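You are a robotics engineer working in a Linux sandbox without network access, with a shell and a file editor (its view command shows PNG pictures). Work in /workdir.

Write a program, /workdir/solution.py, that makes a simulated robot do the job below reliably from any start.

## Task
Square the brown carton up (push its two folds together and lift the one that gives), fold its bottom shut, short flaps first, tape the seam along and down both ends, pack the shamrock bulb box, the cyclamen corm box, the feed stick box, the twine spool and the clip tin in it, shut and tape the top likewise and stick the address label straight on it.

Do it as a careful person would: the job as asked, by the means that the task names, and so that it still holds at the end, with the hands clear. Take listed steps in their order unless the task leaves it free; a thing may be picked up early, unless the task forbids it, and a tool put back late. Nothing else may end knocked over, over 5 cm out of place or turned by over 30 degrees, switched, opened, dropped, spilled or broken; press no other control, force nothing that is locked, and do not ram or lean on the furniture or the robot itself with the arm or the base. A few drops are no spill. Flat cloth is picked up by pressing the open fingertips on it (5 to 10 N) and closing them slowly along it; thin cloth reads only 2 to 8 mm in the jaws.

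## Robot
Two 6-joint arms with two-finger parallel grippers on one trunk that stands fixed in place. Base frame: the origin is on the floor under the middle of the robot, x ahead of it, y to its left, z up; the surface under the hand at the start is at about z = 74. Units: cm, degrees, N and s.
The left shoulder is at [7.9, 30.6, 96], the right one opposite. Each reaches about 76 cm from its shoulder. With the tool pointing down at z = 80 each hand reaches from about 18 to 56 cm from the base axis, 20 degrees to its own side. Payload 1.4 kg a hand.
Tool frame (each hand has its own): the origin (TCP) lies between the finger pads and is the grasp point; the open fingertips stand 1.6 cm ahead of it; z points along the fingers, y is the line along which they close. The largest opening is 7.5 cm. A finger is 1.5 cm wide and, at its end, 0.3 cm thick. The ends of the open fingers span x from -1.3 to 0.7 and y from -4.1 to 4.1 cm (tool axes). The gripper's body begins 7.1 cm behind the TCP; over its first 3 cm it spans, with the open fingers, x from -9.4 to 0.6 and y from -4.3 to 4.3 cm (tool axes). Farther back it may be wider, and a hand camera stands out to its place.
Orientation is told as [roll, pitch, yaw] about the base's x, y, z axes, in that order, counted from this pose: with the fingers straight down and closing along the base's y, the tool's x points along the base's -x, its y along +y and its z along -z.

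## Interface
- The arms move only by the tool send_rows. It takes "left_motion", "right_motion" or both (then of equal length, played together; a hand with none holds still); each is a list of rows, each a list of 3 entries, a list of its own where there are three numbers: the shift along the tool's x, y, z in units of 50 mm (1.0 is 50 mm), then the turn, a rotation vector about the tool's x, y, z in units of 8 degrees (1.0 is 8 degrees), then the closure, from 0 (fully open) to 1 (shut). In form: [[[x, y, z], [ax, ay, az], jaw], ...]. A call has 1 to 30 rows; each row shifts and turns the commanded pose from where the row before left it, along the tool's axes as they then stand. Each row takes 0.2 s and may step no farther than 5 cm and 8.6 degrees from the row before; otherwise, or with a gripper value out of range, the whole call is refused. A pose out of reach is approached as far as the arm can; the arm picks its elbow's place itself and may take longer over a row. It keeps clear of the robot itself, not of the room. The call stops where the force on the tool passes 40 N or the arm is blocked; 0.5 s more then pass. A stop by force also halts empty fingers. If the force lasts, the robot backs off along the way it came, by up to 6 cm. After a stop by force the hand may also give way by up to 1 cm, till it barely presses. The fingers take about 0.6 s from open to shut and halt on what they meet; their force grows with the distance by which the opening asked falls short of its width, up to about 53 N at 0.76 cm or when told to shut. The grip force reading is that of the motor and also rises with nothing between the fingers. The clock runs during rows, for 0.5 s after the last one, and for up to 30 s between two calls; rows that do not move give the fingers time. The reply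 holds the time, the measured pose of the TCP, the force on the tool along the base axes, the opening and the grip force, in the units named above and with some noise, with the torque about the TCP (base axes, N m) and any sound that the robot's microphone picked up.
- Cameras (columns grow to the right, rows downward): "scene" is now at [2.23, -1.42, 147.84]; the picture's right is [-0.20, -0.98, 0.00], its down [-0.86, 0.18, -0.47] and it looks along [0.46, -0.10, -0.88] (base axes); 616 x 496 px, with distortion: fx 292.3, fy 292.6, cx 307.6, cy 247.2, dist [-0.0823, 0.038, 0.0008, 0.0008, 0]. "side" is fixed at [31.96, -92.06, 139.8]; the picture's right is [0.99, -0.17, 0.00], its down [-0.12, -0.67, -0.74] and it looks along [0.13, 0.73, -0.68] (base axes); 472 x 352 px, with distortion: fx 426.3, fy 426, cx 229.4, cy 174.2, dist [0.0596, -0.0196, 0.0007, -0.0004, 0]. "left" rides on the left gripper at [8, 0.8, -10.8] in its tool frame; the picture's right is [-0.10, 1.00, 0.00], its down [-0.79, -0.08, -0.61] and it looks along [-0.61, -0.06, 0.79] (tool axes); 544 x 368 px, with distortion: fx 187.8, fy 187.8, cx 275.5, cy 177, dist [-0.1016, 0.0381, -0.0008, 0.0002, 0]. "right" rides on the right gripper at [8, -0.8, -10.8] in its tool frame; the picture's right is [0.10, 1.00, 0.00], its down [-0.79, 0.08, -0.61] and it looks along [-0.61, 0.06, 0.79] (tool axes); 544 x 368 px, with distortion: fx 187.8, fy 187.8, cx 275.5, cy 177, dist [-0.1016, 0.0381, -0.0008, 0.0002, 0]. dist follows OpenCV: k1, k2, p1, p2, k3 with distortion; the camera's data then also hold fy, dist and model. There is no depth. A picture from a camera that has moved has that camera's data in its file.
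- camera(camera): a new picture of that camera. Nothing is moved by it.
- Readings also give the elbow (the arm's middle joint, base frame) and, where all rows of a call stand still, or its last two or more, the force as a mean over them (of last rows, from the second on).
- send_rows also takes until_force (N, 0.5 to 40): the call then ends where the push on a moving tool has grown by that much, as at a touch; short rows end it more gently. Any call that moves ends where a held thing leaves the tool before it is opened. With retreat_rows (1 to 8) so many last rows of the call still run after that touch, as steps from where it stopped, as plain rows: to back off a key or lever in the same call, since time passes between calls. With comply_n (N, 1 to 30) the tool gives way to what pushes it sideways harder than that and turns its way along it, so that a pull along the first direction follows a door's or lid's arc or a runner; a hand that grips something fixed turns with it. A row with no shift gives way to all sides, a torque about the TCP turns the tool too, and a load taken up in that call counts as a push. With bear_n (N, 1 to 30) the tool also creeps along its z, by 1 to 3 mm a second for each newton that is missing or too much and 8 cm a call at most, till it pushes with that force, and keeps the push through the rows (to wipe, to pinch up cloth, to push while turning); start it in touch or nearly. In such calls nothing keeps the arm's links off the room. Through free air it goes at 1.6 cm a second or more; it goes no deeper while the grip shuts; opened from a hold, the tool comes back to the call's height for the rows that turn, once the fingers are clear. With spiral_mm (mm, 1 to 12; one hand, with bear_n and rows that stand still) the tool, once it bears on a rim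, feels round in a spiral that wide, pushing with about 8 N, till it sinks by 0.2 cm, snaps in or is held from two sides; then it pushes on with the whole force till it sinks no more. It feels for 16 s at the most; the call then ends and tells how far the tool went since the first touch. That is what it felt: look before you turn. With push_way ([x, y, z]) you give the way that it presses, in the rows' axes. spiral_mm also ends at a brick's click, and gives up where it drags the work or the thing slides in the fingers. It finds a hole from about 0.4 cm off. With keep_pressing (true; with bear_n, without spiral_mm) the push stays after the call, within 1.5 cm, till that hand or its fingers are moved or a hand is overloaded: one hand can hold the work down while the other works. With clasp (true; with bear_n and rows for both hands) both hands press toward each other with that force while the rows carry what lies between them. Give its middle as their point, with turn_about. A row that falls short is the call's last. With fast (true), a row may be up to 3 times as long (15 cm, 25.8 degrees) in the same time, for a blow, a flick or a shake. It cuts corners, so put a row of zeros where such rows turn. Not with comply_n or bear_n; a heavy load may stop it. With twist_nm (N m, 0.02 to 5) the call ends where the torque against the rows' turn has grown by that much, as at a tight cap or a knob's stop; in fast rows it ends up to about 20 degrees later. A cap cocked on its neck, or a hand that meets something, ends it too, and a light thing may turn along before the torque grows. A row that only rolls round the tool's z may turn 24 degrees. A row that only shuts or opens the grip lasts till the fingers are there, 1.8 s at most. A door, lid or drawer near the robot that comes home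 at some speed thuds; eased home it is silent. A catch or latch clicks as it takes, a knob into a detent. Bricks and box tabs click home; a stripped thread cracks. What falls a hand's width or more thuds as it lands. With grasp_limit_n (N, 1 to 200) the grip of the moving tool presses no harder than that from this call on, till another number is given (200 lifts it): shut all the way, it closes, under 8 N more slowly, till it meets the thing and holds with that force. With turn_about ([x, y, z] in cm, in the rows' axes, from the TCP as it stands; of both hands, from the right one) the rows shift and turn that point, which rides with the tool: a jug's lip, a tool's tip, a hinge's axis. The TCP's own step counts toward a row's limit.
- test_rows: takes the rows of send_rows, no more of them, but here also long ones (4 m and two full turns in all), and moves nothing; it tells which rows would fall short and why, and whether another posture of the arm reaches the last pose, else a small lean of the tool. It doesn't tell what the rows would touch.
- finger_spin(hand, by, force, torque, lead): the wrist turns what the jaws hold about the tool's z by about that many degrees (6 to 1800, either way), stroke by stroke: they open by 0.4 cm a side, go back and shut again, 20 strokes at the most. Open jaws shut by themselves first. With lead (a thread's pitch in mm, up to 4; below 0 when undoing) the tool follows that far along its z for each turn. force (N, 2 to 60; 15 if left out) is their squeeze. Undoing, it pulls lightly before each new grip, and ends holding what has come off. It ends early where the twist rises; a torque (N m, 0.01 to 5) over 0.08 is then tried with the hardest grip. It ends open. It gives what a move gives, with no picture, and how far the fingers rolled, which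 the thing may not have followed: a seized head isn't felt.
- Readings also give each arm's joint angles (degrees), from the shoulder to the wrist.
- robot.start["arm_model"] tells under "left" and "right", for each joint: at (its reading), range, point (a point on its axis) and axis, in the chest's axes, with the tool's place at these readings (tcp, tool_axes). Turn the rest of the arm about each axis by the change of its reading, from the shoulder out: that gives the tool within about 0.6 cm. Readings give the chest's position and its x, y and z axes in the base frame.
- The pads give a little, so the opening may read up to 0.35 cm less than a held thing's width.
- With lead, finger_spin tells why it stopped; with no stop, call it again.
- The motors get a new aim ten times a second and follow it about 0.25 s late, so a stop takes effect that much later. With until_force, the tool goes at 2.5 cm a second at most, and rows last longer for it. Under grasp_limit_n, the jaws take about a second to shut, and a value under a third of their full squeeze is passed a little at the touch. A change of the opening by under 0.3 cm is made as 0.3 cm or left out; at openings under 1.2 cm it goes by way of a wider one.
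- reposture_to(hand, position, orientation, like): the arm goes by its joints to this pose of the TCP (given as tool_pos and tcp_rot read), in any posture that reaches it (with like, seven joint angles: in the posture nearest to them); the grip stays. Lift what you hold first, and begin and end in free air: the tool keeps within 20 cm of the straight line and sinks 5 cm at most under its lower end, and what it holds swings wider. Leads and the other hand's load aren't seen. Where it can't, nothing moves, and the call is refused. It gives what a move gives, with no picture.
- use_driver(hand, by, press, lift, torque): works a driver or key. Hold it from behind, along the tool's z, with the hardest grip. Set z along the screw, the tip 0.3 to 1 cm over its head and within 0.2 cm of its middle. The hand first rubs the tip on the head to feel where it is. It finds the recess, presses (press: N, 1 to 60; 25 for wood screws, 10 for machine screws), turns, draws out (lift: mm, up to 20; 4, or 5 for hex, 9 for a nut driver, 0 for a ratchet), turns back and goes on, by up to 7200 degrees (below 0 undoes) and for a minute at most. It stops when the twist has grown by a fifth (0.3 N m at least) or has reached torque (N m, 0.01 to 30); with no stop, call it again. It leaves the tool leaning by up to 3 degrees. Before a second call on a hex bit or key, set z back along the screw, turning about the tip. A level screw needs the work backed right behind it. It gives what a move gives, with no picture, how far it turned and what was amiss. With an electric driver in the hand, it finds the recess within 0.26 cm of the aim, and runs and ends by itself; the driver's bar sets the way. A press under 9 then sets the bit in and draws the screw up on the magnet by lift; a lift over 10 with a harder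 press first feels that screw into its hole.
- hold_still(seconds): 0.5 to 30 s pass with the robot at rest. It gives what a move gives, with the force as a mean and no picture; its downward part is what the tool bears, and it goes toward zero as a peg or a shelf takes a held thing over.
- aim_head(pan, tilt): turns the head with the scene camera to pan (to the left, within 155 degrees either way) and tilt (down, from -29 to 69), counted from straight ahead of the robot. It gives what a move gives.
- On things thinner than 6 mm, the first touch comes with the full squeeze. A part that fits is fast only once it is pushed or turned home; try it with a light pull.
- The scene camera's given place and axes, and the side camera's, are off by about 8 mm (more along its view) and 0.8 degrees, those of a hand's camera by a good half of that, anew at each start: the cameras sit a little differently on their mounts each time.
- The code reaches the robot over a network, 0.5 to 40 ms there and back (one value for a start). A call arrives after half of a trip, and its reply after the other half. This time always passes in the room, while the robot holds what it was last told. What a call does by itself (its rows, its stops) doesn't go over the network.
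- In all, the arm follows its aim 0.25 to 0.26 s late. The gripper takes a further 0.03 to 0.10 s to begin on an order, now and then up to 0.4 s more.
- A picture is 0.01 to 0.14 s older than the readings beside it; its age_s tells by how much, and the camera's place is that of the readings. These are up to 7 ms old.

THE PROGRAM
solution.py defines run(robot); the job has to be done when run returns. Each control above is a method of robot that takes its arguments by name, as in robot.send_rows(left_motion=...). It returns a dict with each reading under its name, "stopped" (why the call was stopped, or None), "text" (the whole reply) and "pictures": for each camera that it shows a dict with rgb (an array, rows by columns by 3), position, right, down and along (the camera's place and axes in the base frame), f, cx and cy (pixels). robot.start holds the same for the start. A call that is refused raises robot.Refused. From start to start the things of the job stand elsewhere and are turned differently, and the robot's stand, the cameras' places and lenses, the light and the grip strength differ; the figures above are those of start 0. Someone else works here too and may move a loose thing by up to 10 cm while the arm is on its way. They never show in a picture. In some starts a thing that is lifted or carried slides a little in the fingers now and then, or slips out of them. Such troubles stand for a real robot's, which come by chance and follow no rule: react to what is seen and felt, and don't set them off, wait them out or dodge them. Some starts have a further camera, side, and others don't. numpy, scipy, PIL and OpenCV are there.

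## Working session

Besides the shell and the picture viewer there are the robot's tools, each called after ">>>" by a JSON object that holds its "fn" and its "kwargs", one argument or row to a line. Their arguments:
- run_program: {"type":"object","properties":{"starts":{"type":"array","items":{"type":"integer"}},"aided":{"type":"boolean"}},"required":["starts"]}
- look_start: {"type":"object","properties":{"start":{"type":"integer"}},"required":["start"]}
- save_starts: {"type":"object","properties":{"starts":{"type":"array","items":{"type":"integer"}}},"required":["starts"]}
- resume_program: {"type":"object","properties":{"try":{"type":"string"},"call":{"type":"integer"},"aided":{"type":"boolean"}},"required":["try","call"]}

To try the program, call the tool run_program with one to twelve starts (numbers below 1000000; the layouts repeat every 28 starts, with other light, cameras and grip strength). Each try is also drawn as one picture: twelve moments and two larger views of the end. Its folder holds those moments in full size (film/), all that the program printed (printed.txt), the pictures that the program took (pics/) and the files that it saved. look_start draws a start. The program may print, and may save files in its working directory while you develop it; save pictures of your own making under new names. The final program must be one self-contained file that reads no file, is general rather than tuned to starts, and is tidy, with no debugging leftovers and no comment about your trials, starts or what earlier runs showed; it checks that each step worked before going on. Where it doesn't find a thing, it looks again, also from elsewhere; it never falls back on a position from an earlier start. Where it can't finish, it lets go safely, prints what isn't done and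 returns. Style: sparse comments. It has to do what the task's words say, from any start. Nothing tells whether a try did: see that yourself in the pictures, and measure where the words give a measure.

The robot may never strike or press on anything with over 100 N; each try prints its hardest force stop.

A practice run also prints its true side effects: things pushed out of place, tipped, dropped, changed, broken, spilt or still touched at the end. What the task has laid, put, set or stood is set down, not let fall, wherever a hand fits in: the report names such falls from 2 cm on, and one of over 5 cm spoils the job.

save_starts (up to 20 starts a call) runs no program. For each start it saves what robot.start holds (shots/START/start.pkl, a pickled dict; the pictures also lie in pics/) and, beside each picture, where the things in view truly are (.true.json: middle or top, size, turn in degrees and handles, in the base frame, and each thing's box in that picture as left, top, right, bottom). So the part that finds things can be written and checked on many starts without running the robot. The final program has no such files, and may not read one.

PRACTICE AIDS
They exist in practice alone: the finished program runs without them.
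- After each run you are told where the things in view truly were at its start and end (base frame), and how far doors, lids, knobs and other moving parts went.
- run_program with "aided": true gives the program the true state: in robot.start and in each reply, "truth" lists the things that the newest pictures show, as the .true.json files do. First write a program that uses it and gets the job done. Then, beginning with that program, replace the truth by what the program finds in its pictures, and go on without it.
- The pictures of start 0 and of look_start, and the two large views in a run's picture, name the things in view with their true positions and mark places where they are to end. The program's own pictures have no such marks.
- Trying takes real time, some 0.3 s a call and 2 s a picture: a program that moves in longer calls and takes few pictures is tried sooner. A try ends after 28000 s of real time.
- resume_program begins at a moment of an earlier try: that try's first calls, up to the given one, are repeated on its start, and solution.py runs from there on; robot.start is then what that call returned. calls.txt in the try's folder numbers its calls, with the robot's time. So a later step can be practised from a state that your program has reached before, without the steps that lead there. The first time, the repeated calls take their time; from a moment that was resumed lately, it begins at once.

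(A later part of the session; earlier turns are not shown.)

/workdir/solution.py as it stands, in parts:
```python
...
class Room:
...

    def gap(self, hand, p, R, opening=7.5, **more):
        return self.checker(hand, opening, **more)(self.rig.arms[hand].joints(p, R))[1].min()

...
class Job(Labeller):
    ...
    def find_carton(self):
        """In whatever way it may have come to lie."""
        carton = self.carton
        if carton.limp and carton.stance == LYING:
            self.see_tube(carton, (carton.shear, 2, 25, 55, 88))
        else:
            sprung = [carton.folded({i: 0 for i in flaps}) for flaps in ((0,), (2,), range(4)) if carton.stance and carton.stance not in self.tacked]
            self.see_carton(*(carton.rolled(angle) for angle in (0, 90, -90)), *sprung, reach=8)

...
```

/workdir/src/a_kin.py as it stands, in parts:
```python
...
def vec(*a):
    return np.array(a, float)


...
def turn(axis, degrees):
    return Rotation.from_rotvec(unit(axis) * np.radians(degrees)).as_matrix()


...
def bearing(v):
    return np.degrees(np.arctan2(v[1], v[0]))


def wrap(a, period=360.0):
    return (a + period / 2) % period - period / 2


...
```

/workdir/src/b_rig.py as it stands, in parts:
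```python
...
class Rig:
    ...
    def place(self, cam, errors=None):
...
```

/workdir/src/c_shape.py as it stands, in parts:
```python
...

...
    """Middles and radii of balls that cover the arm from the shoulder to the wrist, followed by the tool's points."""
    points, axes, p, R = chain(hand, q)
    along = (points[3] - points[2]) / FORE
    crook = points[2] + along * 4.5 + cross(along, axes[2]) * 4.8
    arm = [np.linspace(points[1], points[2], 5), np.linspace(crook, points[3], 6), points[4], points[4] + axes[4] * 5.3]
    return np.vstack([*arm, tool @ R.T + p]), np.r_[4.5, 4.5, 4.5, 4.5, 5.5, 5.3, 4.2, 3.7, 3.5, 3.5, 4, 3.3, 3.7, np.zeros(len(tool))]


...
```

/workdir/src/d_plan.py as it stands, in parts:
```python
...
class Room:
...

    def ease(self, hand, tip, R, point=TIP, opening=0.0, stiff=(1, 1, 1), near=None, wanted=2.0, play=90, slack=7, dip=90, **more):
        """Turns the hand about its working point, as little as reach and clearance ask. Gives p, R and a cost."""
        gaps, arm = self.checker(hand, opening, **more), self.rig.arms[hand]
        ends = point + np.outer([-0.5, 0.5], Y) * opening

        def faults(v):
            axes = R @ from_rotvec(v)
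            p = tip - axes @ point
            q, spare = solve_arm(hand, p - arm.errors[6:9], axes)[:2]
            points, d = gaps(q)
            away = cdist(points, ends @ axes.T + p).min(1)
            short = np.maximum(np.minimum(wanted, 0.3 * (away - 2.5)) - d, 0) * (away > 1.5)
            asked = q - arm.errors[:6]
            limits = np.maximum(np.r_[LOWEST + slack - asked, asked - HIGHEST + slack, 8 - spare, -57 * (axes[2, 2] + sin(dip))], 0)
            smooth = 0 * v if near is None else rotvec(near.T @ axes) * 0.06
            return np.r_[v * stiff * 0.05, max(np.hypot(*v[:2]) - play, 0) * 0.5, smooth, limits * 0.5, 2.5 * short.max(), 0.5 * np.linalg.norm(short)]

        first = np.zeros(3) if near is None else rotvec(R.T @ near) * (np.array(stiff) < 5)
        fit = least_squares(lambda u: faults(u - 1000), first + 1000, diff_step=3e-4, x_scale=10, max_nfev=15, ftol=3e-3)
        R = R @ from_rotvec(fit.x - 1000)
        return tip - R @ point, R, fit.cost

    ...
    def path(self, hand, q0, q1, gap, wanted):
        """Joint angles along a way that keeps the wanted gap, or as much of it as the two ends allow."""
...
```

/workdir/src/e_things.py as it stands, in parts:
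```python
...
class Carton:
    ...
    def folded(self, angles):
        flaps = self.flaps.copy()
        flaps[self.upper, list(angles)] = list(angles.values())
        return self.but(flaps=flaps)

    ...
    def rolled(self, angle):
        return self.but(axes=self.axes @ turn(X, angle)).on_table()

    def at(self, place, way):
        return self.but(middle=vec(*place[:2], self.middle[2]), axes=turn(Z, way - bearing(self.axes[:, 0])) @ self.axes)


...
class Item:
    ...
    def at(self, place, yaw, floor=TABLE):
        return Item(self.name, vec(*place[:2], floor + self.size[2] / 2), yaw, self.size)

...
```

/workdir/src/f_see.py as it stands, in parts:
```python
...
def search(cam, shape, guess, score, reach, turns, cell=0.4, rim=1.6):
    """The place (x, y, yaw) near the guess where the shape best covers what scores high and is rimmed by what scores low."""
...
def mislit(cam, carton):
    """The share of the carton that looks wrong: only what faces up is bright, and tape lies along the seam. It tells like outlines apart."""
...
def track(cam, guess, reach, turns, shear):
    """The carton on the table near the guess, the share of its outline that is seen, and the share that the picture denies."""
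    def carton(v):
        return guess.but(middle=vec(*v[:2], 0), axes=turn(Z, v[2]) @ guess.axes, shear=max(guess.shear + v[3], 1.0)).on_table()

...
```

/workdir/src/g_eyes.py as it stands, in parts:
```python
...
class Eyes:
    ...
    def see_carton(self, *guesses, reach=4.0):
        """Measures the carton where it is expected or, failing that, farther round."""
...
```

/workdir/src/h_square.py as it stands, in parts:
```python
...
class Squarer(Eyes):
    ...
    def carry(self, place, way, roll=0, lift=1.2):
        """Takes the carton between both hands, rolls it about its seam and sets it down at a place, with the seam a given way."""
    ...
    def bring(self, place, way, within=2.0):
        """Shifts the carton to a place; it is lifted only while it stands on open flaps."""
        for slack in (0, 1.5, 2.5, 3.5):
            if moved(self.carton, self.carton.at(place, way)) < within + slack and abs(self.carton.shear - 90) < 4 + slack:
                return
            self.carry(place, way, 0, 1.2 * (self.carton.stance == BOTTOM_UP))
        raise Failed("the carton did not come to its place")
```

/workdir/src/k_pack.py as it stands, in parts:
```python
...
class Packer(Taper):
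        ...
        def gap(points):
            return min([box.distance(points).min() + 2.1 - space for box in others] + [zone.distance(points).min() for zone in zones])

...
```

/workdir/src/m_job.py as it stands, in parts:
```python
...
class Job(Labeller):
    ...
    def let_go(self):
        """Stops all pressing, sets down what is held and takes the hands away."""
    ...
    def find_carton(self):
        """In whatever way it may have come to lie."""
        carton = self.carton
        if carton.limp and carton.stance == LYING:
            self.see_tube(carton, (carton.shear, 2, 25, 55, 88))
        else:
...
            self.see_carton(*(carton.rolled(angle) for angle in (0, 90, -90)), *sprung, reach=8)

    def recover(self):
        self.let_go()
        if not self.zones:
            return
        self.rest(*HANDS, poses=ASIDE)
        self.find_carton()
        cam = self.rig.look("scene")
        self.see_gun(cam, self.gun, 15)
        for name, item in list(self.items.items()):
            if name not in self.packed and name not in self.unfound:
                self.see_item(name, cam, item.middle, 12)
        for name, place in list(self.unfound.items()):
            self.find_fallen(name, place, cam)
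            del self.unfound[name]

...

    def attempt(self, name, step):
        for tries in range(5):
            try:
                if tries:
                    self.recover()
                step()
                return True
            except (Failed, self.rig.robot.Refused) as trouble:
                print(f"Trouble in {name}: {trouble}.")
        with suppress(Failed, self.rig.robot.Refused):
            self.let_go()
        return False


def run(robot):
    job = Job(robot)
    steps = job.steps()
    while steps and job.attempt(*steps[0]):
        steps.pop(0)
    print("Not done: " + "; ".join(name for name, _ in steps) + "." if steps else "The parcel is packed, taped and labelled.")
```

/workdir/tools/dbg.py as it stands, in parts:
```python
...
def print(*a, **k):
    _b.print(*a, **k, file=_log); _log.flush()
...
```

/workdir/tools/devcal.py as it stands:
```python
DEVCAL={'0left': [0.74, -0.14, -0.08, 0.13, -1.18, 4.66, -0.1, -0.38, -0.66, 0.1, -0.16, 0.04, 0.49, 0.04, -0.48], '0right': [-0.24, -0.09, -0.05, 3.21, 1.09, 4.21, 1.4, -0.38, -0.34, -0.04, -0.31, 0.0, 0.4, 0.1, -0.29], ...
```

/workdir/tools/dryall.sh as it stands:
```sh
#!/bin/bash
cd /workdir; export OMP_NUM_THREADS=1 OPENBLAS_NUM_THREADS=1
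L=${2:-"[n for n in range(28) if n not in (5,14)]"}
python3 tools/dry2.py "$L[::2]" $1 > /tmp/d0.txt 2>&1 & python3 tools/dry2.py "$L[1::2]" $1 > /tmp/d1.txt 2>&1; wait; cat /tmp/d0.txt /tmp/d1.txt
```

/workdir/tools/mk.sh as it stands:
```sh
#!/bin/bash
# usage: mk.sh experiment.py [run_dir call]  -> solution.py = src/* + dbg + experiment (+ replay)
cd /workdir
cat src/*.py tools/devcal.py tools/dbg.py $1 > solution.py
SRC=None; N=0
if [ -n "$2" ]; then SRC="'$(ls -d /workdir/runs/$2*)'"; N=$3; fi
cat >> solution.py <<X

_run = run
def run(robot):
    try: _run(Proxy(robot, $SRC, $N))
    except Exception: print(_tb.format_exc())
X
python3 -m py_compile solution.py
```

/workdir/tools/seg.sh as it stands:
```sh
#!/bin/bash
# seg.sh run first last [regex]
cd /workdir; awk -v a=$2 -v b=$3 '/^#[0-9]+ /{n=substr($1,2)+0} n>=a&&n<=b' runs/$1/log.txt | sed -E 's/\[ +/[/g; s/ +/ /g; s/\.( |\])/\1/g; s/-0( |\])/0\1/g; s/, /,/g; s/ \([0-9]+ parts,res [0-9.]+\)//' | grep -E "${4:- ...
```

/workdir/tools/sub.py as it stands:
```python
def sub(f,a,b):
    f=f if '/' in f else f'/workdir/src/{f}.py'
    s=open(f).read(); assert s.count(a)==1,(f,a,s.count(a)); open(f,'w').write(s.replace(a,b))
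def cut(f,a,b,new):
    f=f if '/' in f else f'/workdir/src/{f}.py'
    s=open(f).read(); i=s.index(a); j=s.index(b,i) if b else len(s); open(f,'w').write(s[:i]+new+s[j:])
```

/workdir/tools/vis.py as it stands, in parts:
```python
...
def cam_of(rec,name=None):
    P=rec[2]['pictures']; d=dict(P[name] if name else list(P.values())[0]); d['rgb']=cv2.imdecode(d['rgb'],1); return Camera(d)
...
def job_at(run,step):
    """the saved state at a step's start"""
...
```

```bash
cd /workdir; diff -rq old/src18 src; cat > /tmp/e3.py <<'E'
import sys; sys.path.insert(0,'tools')
from sub import *
sub('c_shape','def arm_balls(hand, q, tool):','def arm_balls(hand, q, tool=np.zeros((0, 3))):')
cut('d_plan','    def gap(self','    def ease(self','')
cut('m_job','''            sprung = [carton.folded({i: 0''','''    def recover(self):''','''            folds = [(0, 0, 0, 0)] + [(a, 80, b, 80) for a, b in product((0, 32, 53), repeat=2)]
            sprung = [carton.folded(dict(enumerate(angles))) for angles in folds if carton.stance and carton.stance not in self.tacked]
            self.see_carton(*(carton.rolled(angle) for angle in (0, 90, -90)), *sprung, reach=8)

''')
E
python3 /tmp/e3.py; cat > /tmp/m2.py <<'E'
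exec(open('/workdir/tools/vis.py').read())
import re,time
for d in sorted(glob.glob('runs/108_*')+glob.glob('runs/104_*')):
    L=open(d+'/log.txt').read().split('\n'); hits=[];step=0
    for k,l in enumerate(L):
        if l.startswith('=== STEP'): step=int(l.split()[2])
        if 'SEE find_carton<recover' in l or (d.endswith('start5') and l.startswith('#212 SEE')): hits.append((step,int(l.split()[0][1:]),l,L[k+1]))
    for step,i,l,nxt in hits:
        J,rs=job_at(d[5:]+('' if d[-1]!='1' and d[-1]!='2' else ''),step) if len(glob.glob(d+'*'))==1 else (None,None)
        if J is None or not J.carton.stance: continue
        m=re.search(r'carton \[([^\]]*)\] way (\S+)',l); c=J.carton.at(vec(*map(float,m[1].split())),float(m[2]))
        if c.stance in J.taped or abs(c.middle[2]-float(m[1].split()[2]))>1: continue
        cam=cam_of(rs[i]); cam.name,cam.given='scene',(cam.pos,cam.R); J.rig.place(cam); out=[]; t=time.time()
        for a in [(0,0,0,0)]+[(a,80,b,80) for a,b in product((0,32,53),repeat=2)]:
            f=track(cam,c.folded(dict(enumerate(a))),8,14,0); out.append((round(f[1]-3*f[2]-mislit(cam,f[0]),2),a))
        print(d[5:],step,i,sorted(out)[::-1][:3],'TRUE',nxt.split('flaps')[-1],f'{time.time()-t:.1f}s')
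E
python3 /tmp/m2.py
```

```text
Files old/src18/b_rig.py and src/b_rig.py differ
Files old/src18/c_shape.py and src/c_shape.py differ
Files old/src18/d_plan.py and src/d_plan.py differ
Files old/src18/f_see.py and src/f_see.py differ
Files old/src18/i_fold.py and src/i_fold.py differ
Files old/src18/j_tape.py and src/j_tape.py differ
104_start11 7 405 [(np.float64(0.93), (0, 0, 0, 0)), (np.float64(0.12), (0, 80, 32, 80)), (np.float64(-0.04), (0, 80, 0, 80))] TRUE  [[90, 90, 90, 90], [0, 0, 0, 0]] (5 parts, res 0.1) 0.9s
104_start17 10 494 [(np.float64(0.66), (53, 80, 53, 80)), (np.float64(0.61), (53, 80, 32, 80)), (np.float64(0.52), (53, 80, 0, 80))] TRUE  [[90, 90, 90, 90], [45, 88, 53, 80]] (4 parts, res 0.1) 0.9s
104_start17 10 567 [(np.float64(0.68), (53, 80, 53, 80)), (np.float64(0.61), (53, 80, 32, 80)), (np.float64(0.54), (53, 80, 0, 80))] TRUE  [[90, 90, 90, 90], [45, 88, 52, 80]] (5 parts, res 0.1) 0.9s
104_start17 10 628 [(np.float64(0.69), (53, 80, 53, 80)), (np.float64(0.61), (53, 80, 32, 80)), (np.float64(0.54), (53, 80, 0, 80))] TRUE  [[90, 90, 90, 90], [45, 88, 52, 80]] (5 parts, res 0.1) 0.9s
104_start7 10 484 [(np.float64(0.52), (0, 80, 32, 80)), (np.float64(0.22), (0, 80, 0, 80)), (np.float64(0.21), (0, 0, 0, 0))] TRUE  [[90, 90, 90, 90], [0, 85, 32, 80]] (4 parts, res 0.0) 0.9s
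104_start7 10 557 [(np.float64(0.53), (0, 80, 32, 80)), (np.float64(0.23), (0, 80, 0, 80)), (np.float64(0.23), (0, 0, 0, 0))] TRUE  [[90, 90, 90, 90], [0, 80, 32, 80]] (3 parts, res 0.0) 0.9s
104_start7 10 619 [(np.float64(0.51), (0, 80, 32, 80)), (np.float64(0.22), (0, 80, 0, 80)), (np.float64(0.2), (0, 0, 0, 0))] TRUE  [[90, 90, 90, 90], [0, 80, 32, 80]] (3 parts, res 0.0) 0.9s
104_start7 10 681 [(np.float64(0.52), (0, 80, 32, 80)), (np.float64(0.22), (0, 80, 0, 80)), (np.float64(0.2), (0, 0, 0, 0))] TRUE  [[90, 90, 90, 90], [0, 80, 31, 80]] (3 parts, res 0.0) 0.9s
104_start8 10 540 [(np.float64(0.66), (0, 80, 32, 80)), (np.float64(0.39), (0, 0, 0, 0)), (np.float64(0.31), (0, 80, 0, 80))] TRUE  [[90, 90, 90, 90], [0, 86, 31, 80]] (4 parts, res 0.0) 0.9s
104_start8 10 601 [(np.float64(0.67), (0, 80, 32, 80)), (np.float64(0.4), (0, 0, 0, 0)), (np.float64(0.32), (0, 80, 0, 80))] TRUE  [[90, 90, 90, 90], [0, 86, 31, 80]] (4 parts, res 0.0) 0.9s
104_start8 10 662 [(np.float64(0.66), (0, 80, 32, 80)), (np.float64(0.39), (0, 0, 0, 0)), (np.float64(0.32), (0, 80, 0, 80))] TRUE  [[90, 90, 90, 90], [0, 86, 31, 80]] (4 parts, res 0.0) 0.9s
104_start8 10 723 [(np.float64(0.66), (0, 80, 32, 80)), (np.float64(0.38), (0, 0, 0, 0)), (np.float64(0.33), (0, 80, 0, 80))] TRUE  [[90, 90, 90, 90], [0, 86, 31, 80]] (4 parts, res 0.0) 0.9s
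108_start12 6 345 [(np.float64(0.73), (0, 0, 0, 0)), (np.float64(0.03), (0, 80, 32, 80)), (np.float64(-0.16), (0, 80, 0, 80))] TRUE  [[90, 90, 90, 90], [0, 0, 0, 0]] (2 parts, res 0.1) 0.9s
108_start12 8 495 [(np.float64(0.37), (53, 80, 32, 80)), (np.float64(0.35), (32, 80, 32, 80)), (np.float64(0.04), (53, 80, 0, 80))] TRUE  [[90, 90, 90, 90], [45, 86, 33, 80]] (5 parts, res 0.0) 0.9s
108_start14 6 392 [(np.float64(0.9), (0, 0, 0, 0)), (np.float64(0.16), (0, 80, 32, 80)), (np.float64(-0.02), (0, 80, 0, 80))] TRUE  [[90, 90, 90, 90], [0, 0, 0, 0]] (4 parts, res 0.1) 0.9s
108_start14 8 512 [(np.float64(0.56), (53, 80, 32, 80)), (np.float64(0.46), (32, 80, 32, 80)), (np.float64(0.38), (53, 80, 0, 80))] TRUE  [[90, 90, 90, 90], [45, 80, 53, 80]] (3 parts, res 0.0) 0.9s
108_start15 6 330 [(np.float64(0.93), (0, 0, 0, 0)), (np.float64(0.14), (0, 80, 32, 80)), (np.float64(-0.03), (0, 80, 0, 80))] TRUE  [[90, 90, 90, 90], [0, 0, 0, 0]] (4 parts, res 0.0) 0.9s
108_start18 8 510 [(np.float64(0.58), (53, 80, 53, 80)), (np.float64(0.5), (53, 80, 32, 80)), (np.float64(0.48), (32, 80, 53, 80))] TRUE  [[90, 90, 90, 90], [45, 80, 53, 80]] (2 parts, res 0.0) 0.9s
108_start18 8 557 [(np.float64(0.6), (53, 80, 53, 80)), (np.float64(0.52), (53, 80, 32, 80)), (np.float64(0.45), (32, 80, 53, 80))] TRUE  [[90, 90, 90, 90], [45, 80, 53, 80]] (2 parts, res 0.0) 0.9s
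108_start23 8 448 [(np.float64(0.41), (0, 80, 32, 80)), (np.float64(0.26), (0, 0, 0, 0)), (np.float64(0.03), (0, 80, 53, 80))] TRUE  [[90, 90, 90, 90], [0, 83, 32, 80]] (4 parts, res 0.0) 0.9s
108_start5 4 206 [(np.float64(0.57), (32, 80, 53, 80)), (np.float64(0.43), (32, 80, 32, 80)), (np.float64(0.22), (53, 80, 53, 80))] TRUE  [[31, 80, 0, 80], [1, 0, 0, 0]] (3 parts, res 0.1) 0.9s
108_start5 4 212 [(np.float64(0.45), (32, 80, 53, 80)), (np.float64(0.31), (32, 80, 32, 80)), (np.float64(0.11), (53, 80, 53, 80))] TRUE  [[31, 88, 53, 88], [0, 0, 0, 0]] (9 parts, res 0.1) 0.9s
```

```bash
cd /workdir; grep -n "STEP\|Trouble" runs/108_start23/log.txt | tail -9 | cut -c1-150; W=190 tools/seg.sh 108_start23 418 447 | grep -v "^ carton.*flaps.*\[\[9.*xx"; grep -h "SEE carry<bring" runs/108_start*/log.txt | wc -l
```

```text
237:=== STEP 5 turning the carton over at call 246 clock 616 cpu 24
294:=== STEP 6 packing at call 296 clock 714 cpu 33
389:=== STEP 7 folding the top flaps at call 394 clock 986 cpu 42
410:=== STEP 8 shutting and taping the top at call 411 clock 1040 cpu 44
445:Trouble in shutting and taping the top: a move was cut short: out of reach.
492:Trouble in shutting and taping the top: a move was cut short: out of reach.
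515:Trouble in shutting and taping the top: a move was cut short: out of reach.
532:Trouble in shutting and taping the top: a move was cut short: out of reach.
546:Trouble in shutting and taping the top: a move was cut short: out of reach.
#418 1055s carry<bring | l p[34.8 -5.7 81.7] e[0.1 -0.3 0.4] a1 F[-5 8 -2] o4.76 | r p[49.1 -29.1 81.3] e[-0.1 0.1 0.1] a1 F[2 -5 0] o0.0
#419 1056s carry<bring | l p[33 -7.9 81.7] e[-1.1 -1.1 0.5] a4 F[-8 6 0] o4.79 | r p[51.9 -26.8 81.8] e[-0.5 0.9 0.5] a2 F[1 -4 1] o0.0
#420 1057s carry<bring | l p[33 -7.9 81.7] e[-1.1 -1.1 0.6] a4 F[-8 10 1] o4.79 | r p[52 -26.8 81.8] e[-0.4 0.8 0.7] a3 F[2 -4 1] o0.0
#421 1058s carry<bring | l p[33.6 -7 81.1] e[-0.5 -0.2 0 ] a1 F[-1 1 0] o4.76 | r p[52.5 -27.7 81.2] e[0.2 0 0.1] a0 F[7 -3 -2] o0.0
#422 1060s carry<bring | l p[32.1 -4.6 83.5] e[0 0 -0.1] a0 F[2 -2 -3] o4.76 | r p[53.4 -29.4 83.3] e[-1 0.5 -0.3] a3 F[5 -1 -2] o0.0
#423 SEE carry<bring carton [37.8 -22.2 79.3] way -43.5 shear 90 fits 0.45/0.02
 carton [38.4 -22.8 79.3] moved[0.6 -0.6 0.1] turned[0 0 4] shear 92 flaps [[90,90,89,90],[-1,83,32,88]]
 >> #424 left hand out of reach,approached as far as the arm can: row 8 (row 8: the arm would meet the robot's body; short by 0.4 cm and 0.0 degrees)
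#424 1063s go<carry | l p[25.9 -10.2 83.5] e[0.3 0.3 0 ] a1 F[0 1 1] o4.76
#425 1066s go<carry | r p[49.2 -34.2 83.7] e[-0.1 0.1 -0.3] a1 F[2 -2 0] o0.0
#426 SEE carry<bring carton [37.7 -22.8 79.3] way -39.3 shear 90 fits 0.77/0.02
 carton [38.4 -22.8 79.3] moved[0.7 0 0.1] turned[1 0 0] shear 92 flaps [[90,90,89,90],[-1,83,32,88]]
 >> #427 left hand out of reach,approached as far as the arm can: row 1 (row 1: the arm would meet the robot's body; short by 0.9 cm and 2.0 degrees)
 >> #428 left hand out of reach,approached as far as the arm can: row 1 (row 1: the arm would meet the robot's body; short by 1.4 cm and 3.0 degrees)
 >> #429 left hand out of reach,approached as far as the arm can: row 1 (row 1: the arm would meet the robot's body; short by 2.0 cm and 5.0 degrees)
#429 1070s play<play | l p[25.8 -10.4 83.6] e[1.1 1.6 0.2] a5 F[1 1 1] o4.76
#429 1070s play<go | l p[25.8 -10.4 83.6] e[1.1 1.6 0.2] a5 F[1 1 1] o4.76
#429 1070s go<carry | l p[25.8 -10.4 83.6] e[1.1 1.6 0.2] a5 F[1 1 1] o4.76
#430 1071s go<carry | r p[50.1 -34.3 84.3] e[0.1 -0.2 0.4] a1 F[-3 1 0] o0.0
#431 SEE carry<bring carton [37.7 -22.8 79.3] way -39.3 shear 90 fits 0.77/0.01
 carton [38.4 -22.8 79.3] moved[0.7 0 0.1] turned[1 0 0] shear 92 flaps [[90,90,89,90],[-1,83,32,88]]
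 >> #432 left hand out of reach,approached as far as the arm can: row 1 (row 1: the arm would meet the robot's body; short by 2.1 cm and 5.0 degrees)
 >> #433 left hand out of reach,approached as far as the arm can: row 1 (row 1: the arm would meet the robot's body; short by 2.4 cm and 5.0 degrees)
 >> #434 left hand out of reach,approached as far as the arm can: row 1 (row 1: the arm would meet the robot's body; short by 2.8 cm and 5.0 degrees)
#434 1073s play<play | l p[25.8 -10.4 83.6] e[-1.2 3.5 2.6] a5 F[0 1 0] o4.76 | r p[48.8 -33.2 82.6] e[1 -1.1 1.2] a3 F[8 -4 -1] o0.0
#434 1073s play<carry | l p[25.8 -10.4 83.6] e[-1.2 3.5 2.6] a5 F[0 1 0] o4.76 | r p[48.8 -33.2 82.6] e[1 -1.1 1.2] a3 F[8 -4 -1] o0.0
#434 1073s carry<bring | l p[25.8 -10.4 83.6] e[-1.2 3.5 2.6] a5 F[0 1 0] o4.76 | r p[48.8 -33.2 82.6] e[1 -1.1 1.2] a3 F[8 -4 -1] o0.0
Trouble in shutting and taping the top: a move was cut short: out of reach.
#435 1074s let_go<recover | l p[25.8 -10.4 83.6] e[0 0 0] a0 F[0 1 1] o4.76 | r p[48.7 -33 82.5] e[-0.1 0.2 -0.1] a0 F[2 -1 0] o0.0
 >> #436 left hand out of reach,approached as far as the arm can: row 1 (row 1: the arm would meet the robot's body; short by 0.8 cm and 0.0 degrees)
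 >> #437 left hand out of reach,approached as far as the arm can: row 1 (row 1: the arm would meet the robot's body; short by 1.5 cm and 0.0 degrees)
 >> #438 left hand out of reach,approached as far as the arm can: row 1 (row 1: the arm would meet the robot's body; short by 2.4 cm and 0.0 degrees)
 >> #439 left hand out of reach,approached as far as the arm can: row 1 (row 1: the arm would meet the robot's body; short by 3.1 cm and 0.0 degrees)
#439 1077s play<play | l p[25.8 -10.4 83.6] e[1 -1.1 -2.8] a0 F[0 1 1] o4.76
#439 1077s play<play | l p[25.8 -10.4 83.6] e[1 -1.1 -2.8] a0 F[0 1 1] o4.76
#439 1077s play<let_go | l p[25.8 -10.4 83.6] e[1 -1.1 -2.8] a0 F[0 1 1] o4.76
#439 1077s let_go<recover | l p[25.8 -10.4 83.6] e[1 -1.1 -2.8] a0 F[0 1 1] o4.76
#440 1078s let_go<recover | r p[48.6 -34.1 85.6] e[-0.1 0.4 -0.4] a1 F[7 -3 -1] o0.0
#441 SEE find_carton<let_go carton [37.7 -22.7 79.3] way -39.4 shear 90 fits 0.78/0.01 0.47/0.18 0.48/0.15 0.78/0.01 0.58/0.03 0.60/0.10
 carton [38.4 -22.8 79.3] moved[0.7 0 0.1] turned[1 0 0] shear 92 flaps [[90,90,89,90],[-1,83,32,88]]
#443 1086s go<rest | r p[24.3 -51.8 103 ] e[0.3 0.2 0 ] a1 F[-1 -2 2] o0.0
#445 1098s go<rest | l p[25.4 45.9 101.6] e[-0.6 -0.1 -0.4] a1 F[2 1 0] o4.76
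#446 1100s go<rest | l p[20.2 53.8 102.1] e[0.2 -0.2 0.1] a1 F[-1 -3 -2] o4.76
#447 1102s go<rest | r p[16.9 -57.9 101.1] e[-0.1 0.1 0.1] a0 F[0 2 -1] o0.0
154
```

```bash
cd /workdir; for d in runs/108_start* runs/104_start*; do echo -n "${d#runs/}: "; awk '/^=== STEP/{on=($0 ~ /(shutting and taping the top|tape top|taping the top)/); if($0 ~ /folding the top/) pre=1} on&&/SEE (carry<bring|take_flap)/{s=$0; sub(/.*carton \[/,"",s); sub(/shear.*/,"",s); gsub(/ +/," ",s); sub(/ 79\.[0-9]\] way/,"",s); printf "%s| ",s}' $d/log.txt | cut -c1-200; echo; done | grep -v '^$'
```

```text
108_start1:  38.3 -16.8 -77.2 |  37.6 -22.2 -44.6 |  37.5 -22.7 -42.2 |  42.3 -18.3 -47.9 |  42.2 -18.2 -48.0 | 
108_start10:  39. -22.2 -78.7 |  42.8 -24.4 -51.2 |  42.7 -24.3 -51.3 | 
108_start12:  43.3 -16.5 -82.4 |  44.3 -17.3 -44.6 |  44.2 -17.3 -44.4 |  37.8 -21. -73.0 |  43.9 -17.4 -47.7 |  43.8 -17.2 -48.0 | 
108_start14:  38.7 -16.7 -78.4 |  39.6 -20.3 -47.4 |  39.6 -20.2 -47.6 |  42.8 -17.5 -48.6 |  42.7 -17.5 -48.4 |  41.7 -18.8 -54.6 |  42.9 -17.5 -48.4 |  43. -17.5 -48.4 | 
108_start15:  38.9 -16.9 -79.7 |  39.9 -20.1 -47.8 |  39.9 -20.1 -48.0 |  42.9 -17.8 -48.6 |  42.8 -17.7 -48.8 | 
108_start16:  39.8 -25.6 -80.3 |  43.3 -19.6 -48.7 |  43.2 -19.4 -48.8 | 
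108_start18:  42.6 -16.6 -81.2 |  41.6 -19.3 -44.8 |  41.6 -19.3 -44.9 |  43.7 -17.6 -45.6 |  43.7 -17.5 -45.9 |  43.1 -18.8 -53.2 |  43.4 -17.5 -47.8 |  43.4 -17.3 -48.0 |  42.7 -18.3 -54.9 |  43.4 -17.2 -47.7 | 
108_start19: 
108_start21:  40. -16.3 -78.5 |  40.7 -19.3 -47.8 |  40.8 -19.3 -47.9 |  42.7 -17.8 -48.7 |  42.6 -17.8 -48.9 | 
108_start23:  39.5 -17.3 -77.5 |  37.8 -22.2 -43.5 |  37.7 -22.8 -39.3 |  37.7 -22.8 -39.3 |  37.7 -22.7 -39.4 | 
108_start4:  39.4 -17. -77.6 |  40.4 -19.9 -46.9 |  40.4 -19.9 -47.2 |  43. -17.9 -48.0 |  42.9 -17.8 -48.2 | 
108_start5: 
104_start0: 
104_start11:  39.5 -21. -81.9 |  42.1 -18.1 -52.7 |  42.1 -18. -52.8 | 
104_start13:  40.8 -25.1 -80.1 |  38.9 -18.2 -54.0 |  39. -18.2 -54.0 |  38.8 -18.2 -52.2 |  38.8 -18.2 -52.1 | 
104_start17:  39. -21.1 -74.9 |  39.9 -25. -55.4 |  39.9 -25. -55.2 |  39.9 -25.1 -54.4 |  39.9 -25.1 -54.4 |  39.8 -25.4 -51.7 |  39.7 -25.3 -51.7 |  39.2 -25.9 -55.6 |  39.1 -25.6 -54.5 |  39. -25.6 -54.6 |  39.
104_start2:  45. -19. -92.0 |  41.4 -18.2 -54.2 |  41.4 -18.2 -54.2 |  41.3 -18.3 -51.9 |  41.3 -18.3 -51.9 |  41.3 -18.3 -50.6 |  41.3 -18.3 -50.5 | 
104_start20: 
104_start22:  42.3 -29.7 -77.5 |  42.1 -24.7 -54.5 |  42. -24.5 -54.7 | 
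104_start3:  41.3 -16.9 -78.4 |  45.4 -15.9 -49.1 |  45.3 -15.8 -49.1 | 
104_start6:  40.8 -22.2 -82.2 |  42.2 -24.4 -56.9 |  42.2 -24.4 -56.6 | 
104_start7:  42. -16.2 -82.9 |  40. -19.7 -50.9 |  39.9 -19.7 -51.0 |  39.9 -19.9 -48.0 |  39.9 -19.9 -48.1 |  39.9 -19.9 -46.9 |  39.9 -19.9 -46.9 |  40. -20. -46.8 |  39.7 -19.7 -45.6 |  40.1 -20. -46.1 |  40.1
104_start8:  39. -17.2 -79.4 |  39.2 -19.8 -52.3 |  39.2 -19.7 -52.5 |  39.3 -20. -49.9 |  39.3 -20. -50.0 |  39.2 -20. -49.8 |  39.2 -20. -49.9 |  39.2 -20. -49.7 |  39.2 -20. -49.8 |  39.3 -20. -49.8 |  39.2 -2
104_start9:  39.3 -20.7 -80.1 |  42.2 -17.6 -52.9 |  42.1 -17.6 -52.8 | 
```

```bash
cd /workdir; cat > /tmp/e4.py <<'E'
import sys; sys.path.insert(0,'tools')
from sub import *
sub('h_square','''        """Shifts the carton to a place; it is lifted only while it stands on open flaps."""
''','''        """Shifts the carton to a place; it is lifted only while it stands on open flaps. Packed, it drifts in a long turn."""
        swing = wrap(way - bearing(self.carton.axes[:, 0]))
        if self.packed and abs(swing) > 22:
            self.carry(place, way - swing / 2, 0, 0)
''')
cut('m_job','    def attempt(self','def run(robot)','''    def attempt(self, name, step):
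        for tries in range(8):
            try:
                if tries:
                    self.recover()
                step()
                return True
            except Exception as trouble:
                print(f"Trouble in {name}: {trouble}.")
        with suppress(Exception):
            self.let_go()
        return False


''')
E
python3 /tmp/e4.py; tools/dryall.sh 99 "[0,2,7,10,12,13,20,23]" 2>&1 | cut -c1-220 | tail -30
```

```text
0: r[ 47. -25.] s[ 43.5 -17. ] p[ 41. -17.] tw>33,10 fe>38,2 cy>36,20 [r-59 l1] | d R d d d R cy>36,20 R d sh>36,12 fe>36,4 d d 45s 
     2:carry/clasp_plan costr 14; 4:carry/clasp_plan costr 46; 5:carry/clasp_plan costr 46; 8:carry/clasp_plan costr 44; 8:hold_shut/pinch_poses costl 13; 8:tape_seam/hold_shut reachr 5; 8:tape_seam/take_gun reachr 4.9; 
7: r[ 52. -18.] s[ 45. -17.] p[ 43. -17.] fe>40,32 cy>56,17 [r-60 l50] | d R d d d R R d fe>40,4 sh>40,4 tw>38,4 cy>40,4 cl>40,4 d d 53s 
     4:carry/clasp_plan costr 51; 4:tape_seam/hold_shut reachr 4.7; 4:tape_seam/take_gun reachr 4.6; 5:carry/clasp_plan costr 52; 8:carry/clasp_plan costr 53; 8:tape_seam/hold_shut reachr 4.0; 10:label/take_label hitl fe
12: r[ 52. -18.] s[ 45. -17.] p[ 43. -17.] sh>40,27 cy>50,4 [r-59 l1] | d R d d d R cl>66,22 R d sh>40,7 fe>40,7 tw>38,4 cl>40,4 drag-cy[-5. -0.] cy>40,4 d d 59s 
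     4:carry/clasp_plan costr 51; 4:tape_seam/hold_shut reachr 4.7; 5:carry/clasp_plan costr 52; 5:landing_cost/clasp_plan costl 19; 5:_c/carry hitl feeder l 0.2; 8:carry/clasp_plan costr 53; 8:tape_seam/hold_shut reachr
20: r[ 44. -28.] s[ 41. -28.] p[ 41. -28.] sh>30,-0 cy>30,12 slide[-3. -1.]-21 [r-59 l27] | d R d d d R R d drag-cl[-4.  3.] cl>30,-10 d d 64s 
     1:squaring_cost/cracking costr 72; 2:carry/clasp_plan costr 28; 2:carry/clasp_plan costl 14; 2:_c/carry hitl feeder l 0.9; 3:fold_flaps/fold_short reachr 4.1; 4:carry/clasp_plan costr 75; 4:_c/carry reachr 5; 4:tape
2: r[ 52. -24.] s[ 45. -17.] p[ 43. -17.] cy>40,4 tw>38,14 fe>48,14 [r-67 l18] | d R d d d R cy>40,24 fe>48,14 R d cy>40,4 sh>40,4 cl>40,4 d d 48s 
     4:carry/clasp_plan costr 51; 4:tape_seam/hold_shut reachr 4.7; 4:tape_seam/take_gun reachr 4.5; 5:carry/clasp_plan costr 53; 5:landing_cost/clasp_plan costl 27; 8:carry/clasp_plan costr 53; 8:tape_seam/hold_shut rea
10: r[ 44. -23.] s[ 43.5 -24. ] p[ 41. -27.] cl>30,22 sh>40,22 fe>50,14 drag-cy[-5. -0.] cy>58,24 slide[-2.  3.]17 [r-69 l42] | d R d d d R R d cl>30,-8 cy>30,-6 d d 62s 
     1:squaring_cost/bracing costl 116; 1:squaring_cost/cracking costr 47; 2:_c/carry hitl feeder l 0.2; 4:carry/clasp_plan costr 71; 4:tape_seam/hold_shut reachr 7; 4:tape_seam/take_gun reachr 6; 5:carry/clasp_plan cost
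13: r[ 47. -27.] s[ 41. -17.] p[ 41. -25.] tw>33,2 sh>36,12 slide[-8.  0.]0 [r-70 l40] | d R d d d R R d cl>36,-3 fe>36,-3 drag-cy[-12.  -0.] cy>36,-3 d d 54s 
     1:squaring_cost/bracing costl 169; 1:squaring_cost/cracking costr 40; 4:carry/clasp_plan costr 39; 4:_c/carry reachr 4.9; 4:tape_seam/hold_shut reachr 8; 4:tape_seam/take_gun reachr 8; 5:carry/clasp_plan costr 40; 5
23: r[ 44. -17.] s[ 43.5 -17. ] p[ 41. -17.] cy>30,22 fe>40,22 slide[-3. -0.]-17 [r-58 l2] | d R d d d R R d sh>30,4 tw>28,2 cl>30,4 d d 59s 
     1:squaring_cost/cracking costr 20; 2:_c/carry hitl feeder l 0.9; 4:carry/clasp_plan costr 46; 5:carry/clasp_plan costr 46; 8:carry/clasp_plan costl 13; 8:carry/clasp_plan costr 45; 8:hold_shut/pinch_poses costl 13; 
```

```bash
cd /workdir; tools/mk.sh exp/job.py; cp -r src old/src19a
```

```text
(no output)
```

>>> {"fn": "run_program", "kwargs": {
  "starts": [5,19,23,24,25,26,27,2,7,8,13,20],
  "aided": true
}}

```text
start 5: the program ran to its end; ended at 1718 s after 679 calls; force stops 0; side effects: none; picture: runs/111_start5/film.png
truly, at the start (base frame, cm): shamrock bulb box middle [36.1, 16.7, 76.0], turned 100.0 degrees; brown carton inside top [45.0, -6.5, 82.8], turned -90.0 degrees; cyclamen corm box middle [42.3, 31.1, 76.0], turned -64.0 degrees; feed stick box middle [33.5, 32.5, 75.2], turned -106.0 degrees; twine spool middle [54.3, 35.0, 75.9], turned -68.0 degrees; clip tin middle [48.1, 18.3, 75.5], turned -79.0 degrees; address label middle [59.0, 14.0, 81.5], turned -90.0 degrees; brown carton left bottom flap middle [40.5, -3.0, 74.9], turned to 0.0 degrees (shut 90.0, open 0.0); brown carton front bottom flap middle [40.1, -6.5, 74.2], turned to 0.0 degrees (shut 90.0, open 0.0); brown carton back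 bottom flap middle [40.1, -23.5, 75.2], turned to 0.0 degrees (shut 90.0, open 0.0); brown carton left wall middle [49.5, -3.0, 74.9], turned to 2.0 degrees (shut 90.0, open 0.0); label feeder middle [61.6, 14.0, 77.7], turned -90.0 degrees; brown carton right bottom flap middle [40.5, -27.0, 74.5], turned to -0.0 degrees (shut 90.0, open 0.0); brown carton back wall middle [49.5, -23.5, 75.2], turned to 178.0 degrees (shut 90.0, open 0.0); brown carton right wall middle [49.5, -27.0, 74.5], turned to 2.0 degrees (shut 90.0, open 0.0); brown carton left top flap middle [58.5, -3.0, 74.9], turned to 0.0 degrees (shut 90.0, open 0.0)
truly, at the end (base frame, cm): brown carton middle [49.5, -12.4, 79.2], turned -45.0 degrees; shamrock bulb box middle [40.2, -12.9, 76.7], turned -48.0 degrees; brown carton inside top [43.4, -18.5, 74.8], turned -45.0 degrees; cyclamen corm box middle [44.9, -26.3, 77.1], turned -29.0 degrees; feed stick box middle [49.4, -21.1, 75.9], turned 138.0 degrees; twine spool middle [41.4, -20.3, 76.2], turned 66.0 degrees; clip tin middle [35.9, -18.0, 76.2], turned -108.0 degrees; address label middle [40.0, -20.8, 84.5], turned -134.0 degrees; brown carton back wall middle [37.2, -24.7, 79.2], turned to 90.1 degrees (shut 90.0, open 0.0); red tape gun middle [50.3, -49.5, 76.9], turned 9.0 degrees; brown carton back top flap middle [40.3, -21.6, 84.3], turned to 90.1 degrees (shut 90.0, open 0.0); brown carton right top flap middle [48.9, -24.1, 83.9], turned to 89.8 degrees (shut 90.0, open 0.0); spider plantlet middle [49.9, 73.3, 79.8], turned 90.0 degrees; brown carton right wall middle [52.0, -27.2, 79.2], turned to 89.9 degrees (shut 90.0, open 0.0); brown carton back bottom flap middle [40.3, -21.6, 74.2], turned to 90.0 degrees (shut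 90.0, open 0.0); brown carton left top flap middle [37.8, -13.0, 83.9], turned to 89.8 degrees (shut 90.0, open 0.0)
truly, parts that move: brown carton left bottom flap turns from 90 (shut) to 0 (open) degrees: 0 at the start, 0 to 134.1 on the way, 89.7 at the end; brown carton front bottom flap turns from 90 (shut) to 0 (open) degrees: 0 at the start, -0.6 to 90.2 on the way, 90 at the end; brown carton back bottom flap turns from 90 (shut) to 0 (open) degrees: 0 at the start, 0 to 90.3 on the way, 90 at the end; brown carton left wall turns from 90 (shut) to 0 (open) degrees: 2 at the start, 2 to 109.7 on the way, 89.9 at the end; brown carton right bottom flap turns from 90 (shut) to 0 (open) degrees: -0 at the start, -0 to 129.6 on the way, 89.7 at the end; brown carton back wall turns from 90 (shut) to 0 (open) degrees: 178 at the start, 45 to 178 on the way, 90.1 at the end; brown carton right wall turns from 90 (shut) to 0 (open) degrees: 2 at the start, 2 to 135 on the way, 89.9 at the end; brown carton left top flap turns from 90 (shut) to 0 (open) degrees: 0 at the start, 0 to 126.2 on the way, 89.8 at the end

start 19: the program ran to its end; ended at 1305 s after 518 calls; force stops 0; side effects: none; picture: runs/111_start19/film.png
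truly, at the start (base frame, cm): shamrock bulb box middle [43.8, 25.5, 76.0], turned 74.0 degrees; brown carton inside top [45.4, -13.6, 82.8], turned -109.0 degrees; cyclamen corm box middle [49.1, 16.0, 76.0], turned 179.0 degrees; feed stick box middle [52.7, 29.8, 75.2], turned 97.0 degrees; twine spool middle [44.0, 6.3, 75.9], turned 12.0 degrees; clip tin middle [62.7, 19.9, 75.5], turned -96.0 degrees; address label middle [64.0, 7.5, 81.5], turned -94.0 degrees; brown carton left bottom flap middle [42.2, -8.8, 74.9], turned to 0.0 degrees (shut 90.0, open 0.0); brown carton front bottom flap middle [40.8, -12.0, 74.2], turned to 0.0 degrees (shut 90.0, open 0.0); brown carton back bottom flap middle [35.3, -28.1, 75.2], turned to 0.0 degrees (shut 90.0, open 0.0); brown carton left wall middle [50.8, -11.7, 74.9], turned to 2.0 degrees (shut 90.0, open 0.0); brown carton right bottom flap middle [34.6, -31.5, 74.5], turned to -0.0 degrees (shut 90.0, open 0.0); brown carton back wall middle [44.2, -31.1, 75.2], turned to 178.0 degrees (shut 90.0, open 0.0); brown carton right wall middle [43.1, -34.4, 74.5], turned to 2.0 degrees (shut 90.0, open 0.0); brown carton left top flap middle [59.3, -14.5, 74.9], turned to 0.0 degrees (shut 90.0, open 0.0); brown carton front top flap middle [58.5, -18.0, 74.2], turned to 0.0 degrees (shut 90.0, open 0.0)
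truly, at the end (base frame, cm): brown carton middle [50.8, -12.4, 79.3], turned -47.0 degrees; brown carton inside top [44.4, -18.3, 74.8], turned -47.0 degrees; cyclamen corm box middle [45.7, -25.7, 77.1], turned -35.0 degrees; feed stick box middle [43.1, -12.3, 75.9], turned -54.0 degrees; twine spool middle [41.8, -20.3, 76.2], turned -117.0 degrees; clip tin middle [37.8, -17.3, 76.2], turned -43.0 degrees; address label middle [40.8, -20.2, 84.5], turned -136.0 degrees; red tape gun middle [48.0, -54.0, 76.9], turned 10.0 degrees; brown carton back wall middle [38.0, -24.2, 79.2], turned to 90.1 degrees (shut 90.0, open 0.0); brown carton back top flap middle [41.2, -21.3, 84.3], turned to 90.2 degrees (shut 90.0, open 0.0); spider plantlet middle [49.9, 68.3, 79.8], turned 90.0 degrees; brown carton right top flap middle [49.7, -24.1, 83.9], turned to 89.9 degrees (shut 90.0, open 0.0); brown carton right wall middle [52.7, -27.3, 79.3], turned to 89.9 degrees (shut 90.0, open 0.0); spider plantlet middle [56.9, 68.3, 79.8], turned 90.0 degrees; brown carton back bottom flap middle [41.2, -21.3, 74.2], turned to 89.8 degrees (shut 90.0, open 0.0)
truly, parts that move: brown carton left bottom flap turns from 90 (shut) to 0 (open) degrees: 0 at the start, 0 to 130.4 on the way, 89.7 at the end; brown carton front bottom flap turns from 90 (shut) to 0 (open) degrees: 0 at the start, -0.4 to 90.3 on the way, 89.8 at the end; brown carton back bottom flap turns from 90 (shut) to 0 (open) degrees: 0 at the start, 0 to 90.3 on the way, 89.8 at the end; brown carton left wall turns from 90 (shut) to 0 (open) degrees: 2 at the start, 2 to 92.8 on the way, 89.9 at the end; brown carton right bottom flap turns from 90 (shut) to 0 (open) degrees: -0 at the start, -0 to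 129.2 on the way, 89.7 at the end; brown carton back wall turns from 90 (shut) to 0 (open) degrees: 178 at the start, 45 to 178 on the way, 90.1 at the end; brown carton right wall turns from 90 (shut) to 0 (open) degrees: 2 at the start, 2 to 135 on the way, 89.9 at the end; brown carton left top flap turns from 90 (shut) to 0 (open) degrees: 0 at the start, 0 to 114.7 on the way, 89.9 at the end

start 23: the program ran to its end; ended at 1325 s after 524 calls; force stops 0; side effects: none; picture: runs/111_start23/film.png
truly, at the start (base frame, cm): brown carton middle [39.5, -8.0, 74.2], turned -71.0 degrees; shamrock bulb box middle [34.4, 37.1, 76.0], turned 129.0 degrees; brown carton inside top [35.3, -9.5, 82.8], turned -71.0 degrees; cyclamen corm box middle [31.7, 14.5, 76.0], turned 91.0 degrees; feed stick box middle [39.5, 18.7, 75.2], turned 87.0 degrees; twine spool middle [44.5, 32.8, 75.9], turned -45.0 degrees; clip tin middle [56.2, 25.7, 75.5], turned -61.0 degrees; address label middle [56.1, 13.2, 81.5], turned -105.0 degrees; brown carton left bottom flap middle [29.8, -7.6, 74.9], turned to 0.0 degrees (shut 90.0, open 0.0); brown carton front bottom flap middle [30.6, -11.1, 74.2], turned to 0.0 degrees (shut 90.0, open 0.0); brown carton left wall middle [38.3, -4.7, 74.9], turned to 2.0 degrees (shut 90.0, open 0.0); brown carton left top flap middle [46.8, -1.8, 74.9], turned to 0.0 degrees (shut 90.0, open 0.0); brown carton back bottom flap middle [36.1, -27.1, 75.2], turned to 0.0 degrees (shut 90.0, open 0.0); brown carton front top flap middle [48.4, -5.0, 74.2], turned to 0.0 degrees (shut 90.0, open 0.0); brown carton back wall middle [45.0, -24.1, 75.2], turned to 178.0 degrees (shut 90.0, open 0.0); brown carton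 back top flap middle [53.9, -21.0, 75.2], turned to 0.0 degrees (shut 90.0, open 0.0)
truly, at the end (base frame, cm): brown carton middle [50.2, -13.3, 79.3], turned -52.0 degrees; brown carton inside top [43.4, -18.7, 74.8], turned -52.0 degrees; cyclamen corm box middle [43.0, -25.8, 76.7], turned -47.0 degrees; feed stick box middle [48.2, -21.5, 75.9], turned 134.0 degrees; twine spool middle [38.6, -18.9, 77.0], turned 35.0 degrees; clip tin middle [34.8, -17.1, 77.3], turned -109.0 degrees; address label middle [39.4, -20.2, 84.5], turned -141.0 degrees; red tape gun middle [49.8, -52.8, 76.9], turned 28.0 degrees; brown carton back wall middle [36.5, -24.1, 79.2], turned to 90.1 degrees (shut 90.0, open 0.0); brown carton back top flap middle [39.9, -21.4, 84.3], turned to 90.2 degrees (shut 90.0, open 0.0); brown carton right top flap middle [48.2, -24.9, 83.9], turned to 90.0 degrees (shut 90.0, open 0.0); brown carton right wall middle [50.9, -28.3, 79.3], turned to 89.9 degrees (shut 90.0, open 0.0); brown carton back bottom flap middle [39.9, -21.4, 74.2], turned to 89.9 degrees (shut 90.0, open 0.0)
truly, parts that move: brown carton left bottom flap turns from 90 (shut) to 0 (open) degrees: 0 at the start, 0 to 130.5 on the way, 89.7 at the end; brown carton front bottom flap turns from 90 (shut) to 0 (open) degrees: 0 at the start, -0.9 to 90.3 on the way, 89.9 at the end; brown carton left wall turns from 90 (shut) to 0 (open) degrees: 2 at the start, 2 to 135 on the way, 89.9 at the end; brown carton left top flap turns from 90 (shut) to 0 (open) degrees: 0 at the start, -0.2 to 119.3 on the way, 90 at the end; brown carton back bottom flap turns from 90 (shut) to 0 (open) degrees: 0 at the start, 0 to 90.3 on the way, 89.9 at the end; brown carton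 front top flap turns from 90 (shut) to 0 (open) degrees: 0 at the start, -1 to 90.3 on the way, 90.2 at the end; brown carton back wall turns from 90 (shut) to 0 (open) degrees: 178 at the start, 45 to 178 on the way, 90.1 at the end; brown carton back top flap turns from 90 (shut) to 0 (open) degrees: 0 at the start, -2.3 to 90.3 on the way, 90.2 at the end

start 24: the program ran to its end; ended at 1256 s after 505 calls; force stops 0; side effects: none; picture: runs/111_start24/film.png
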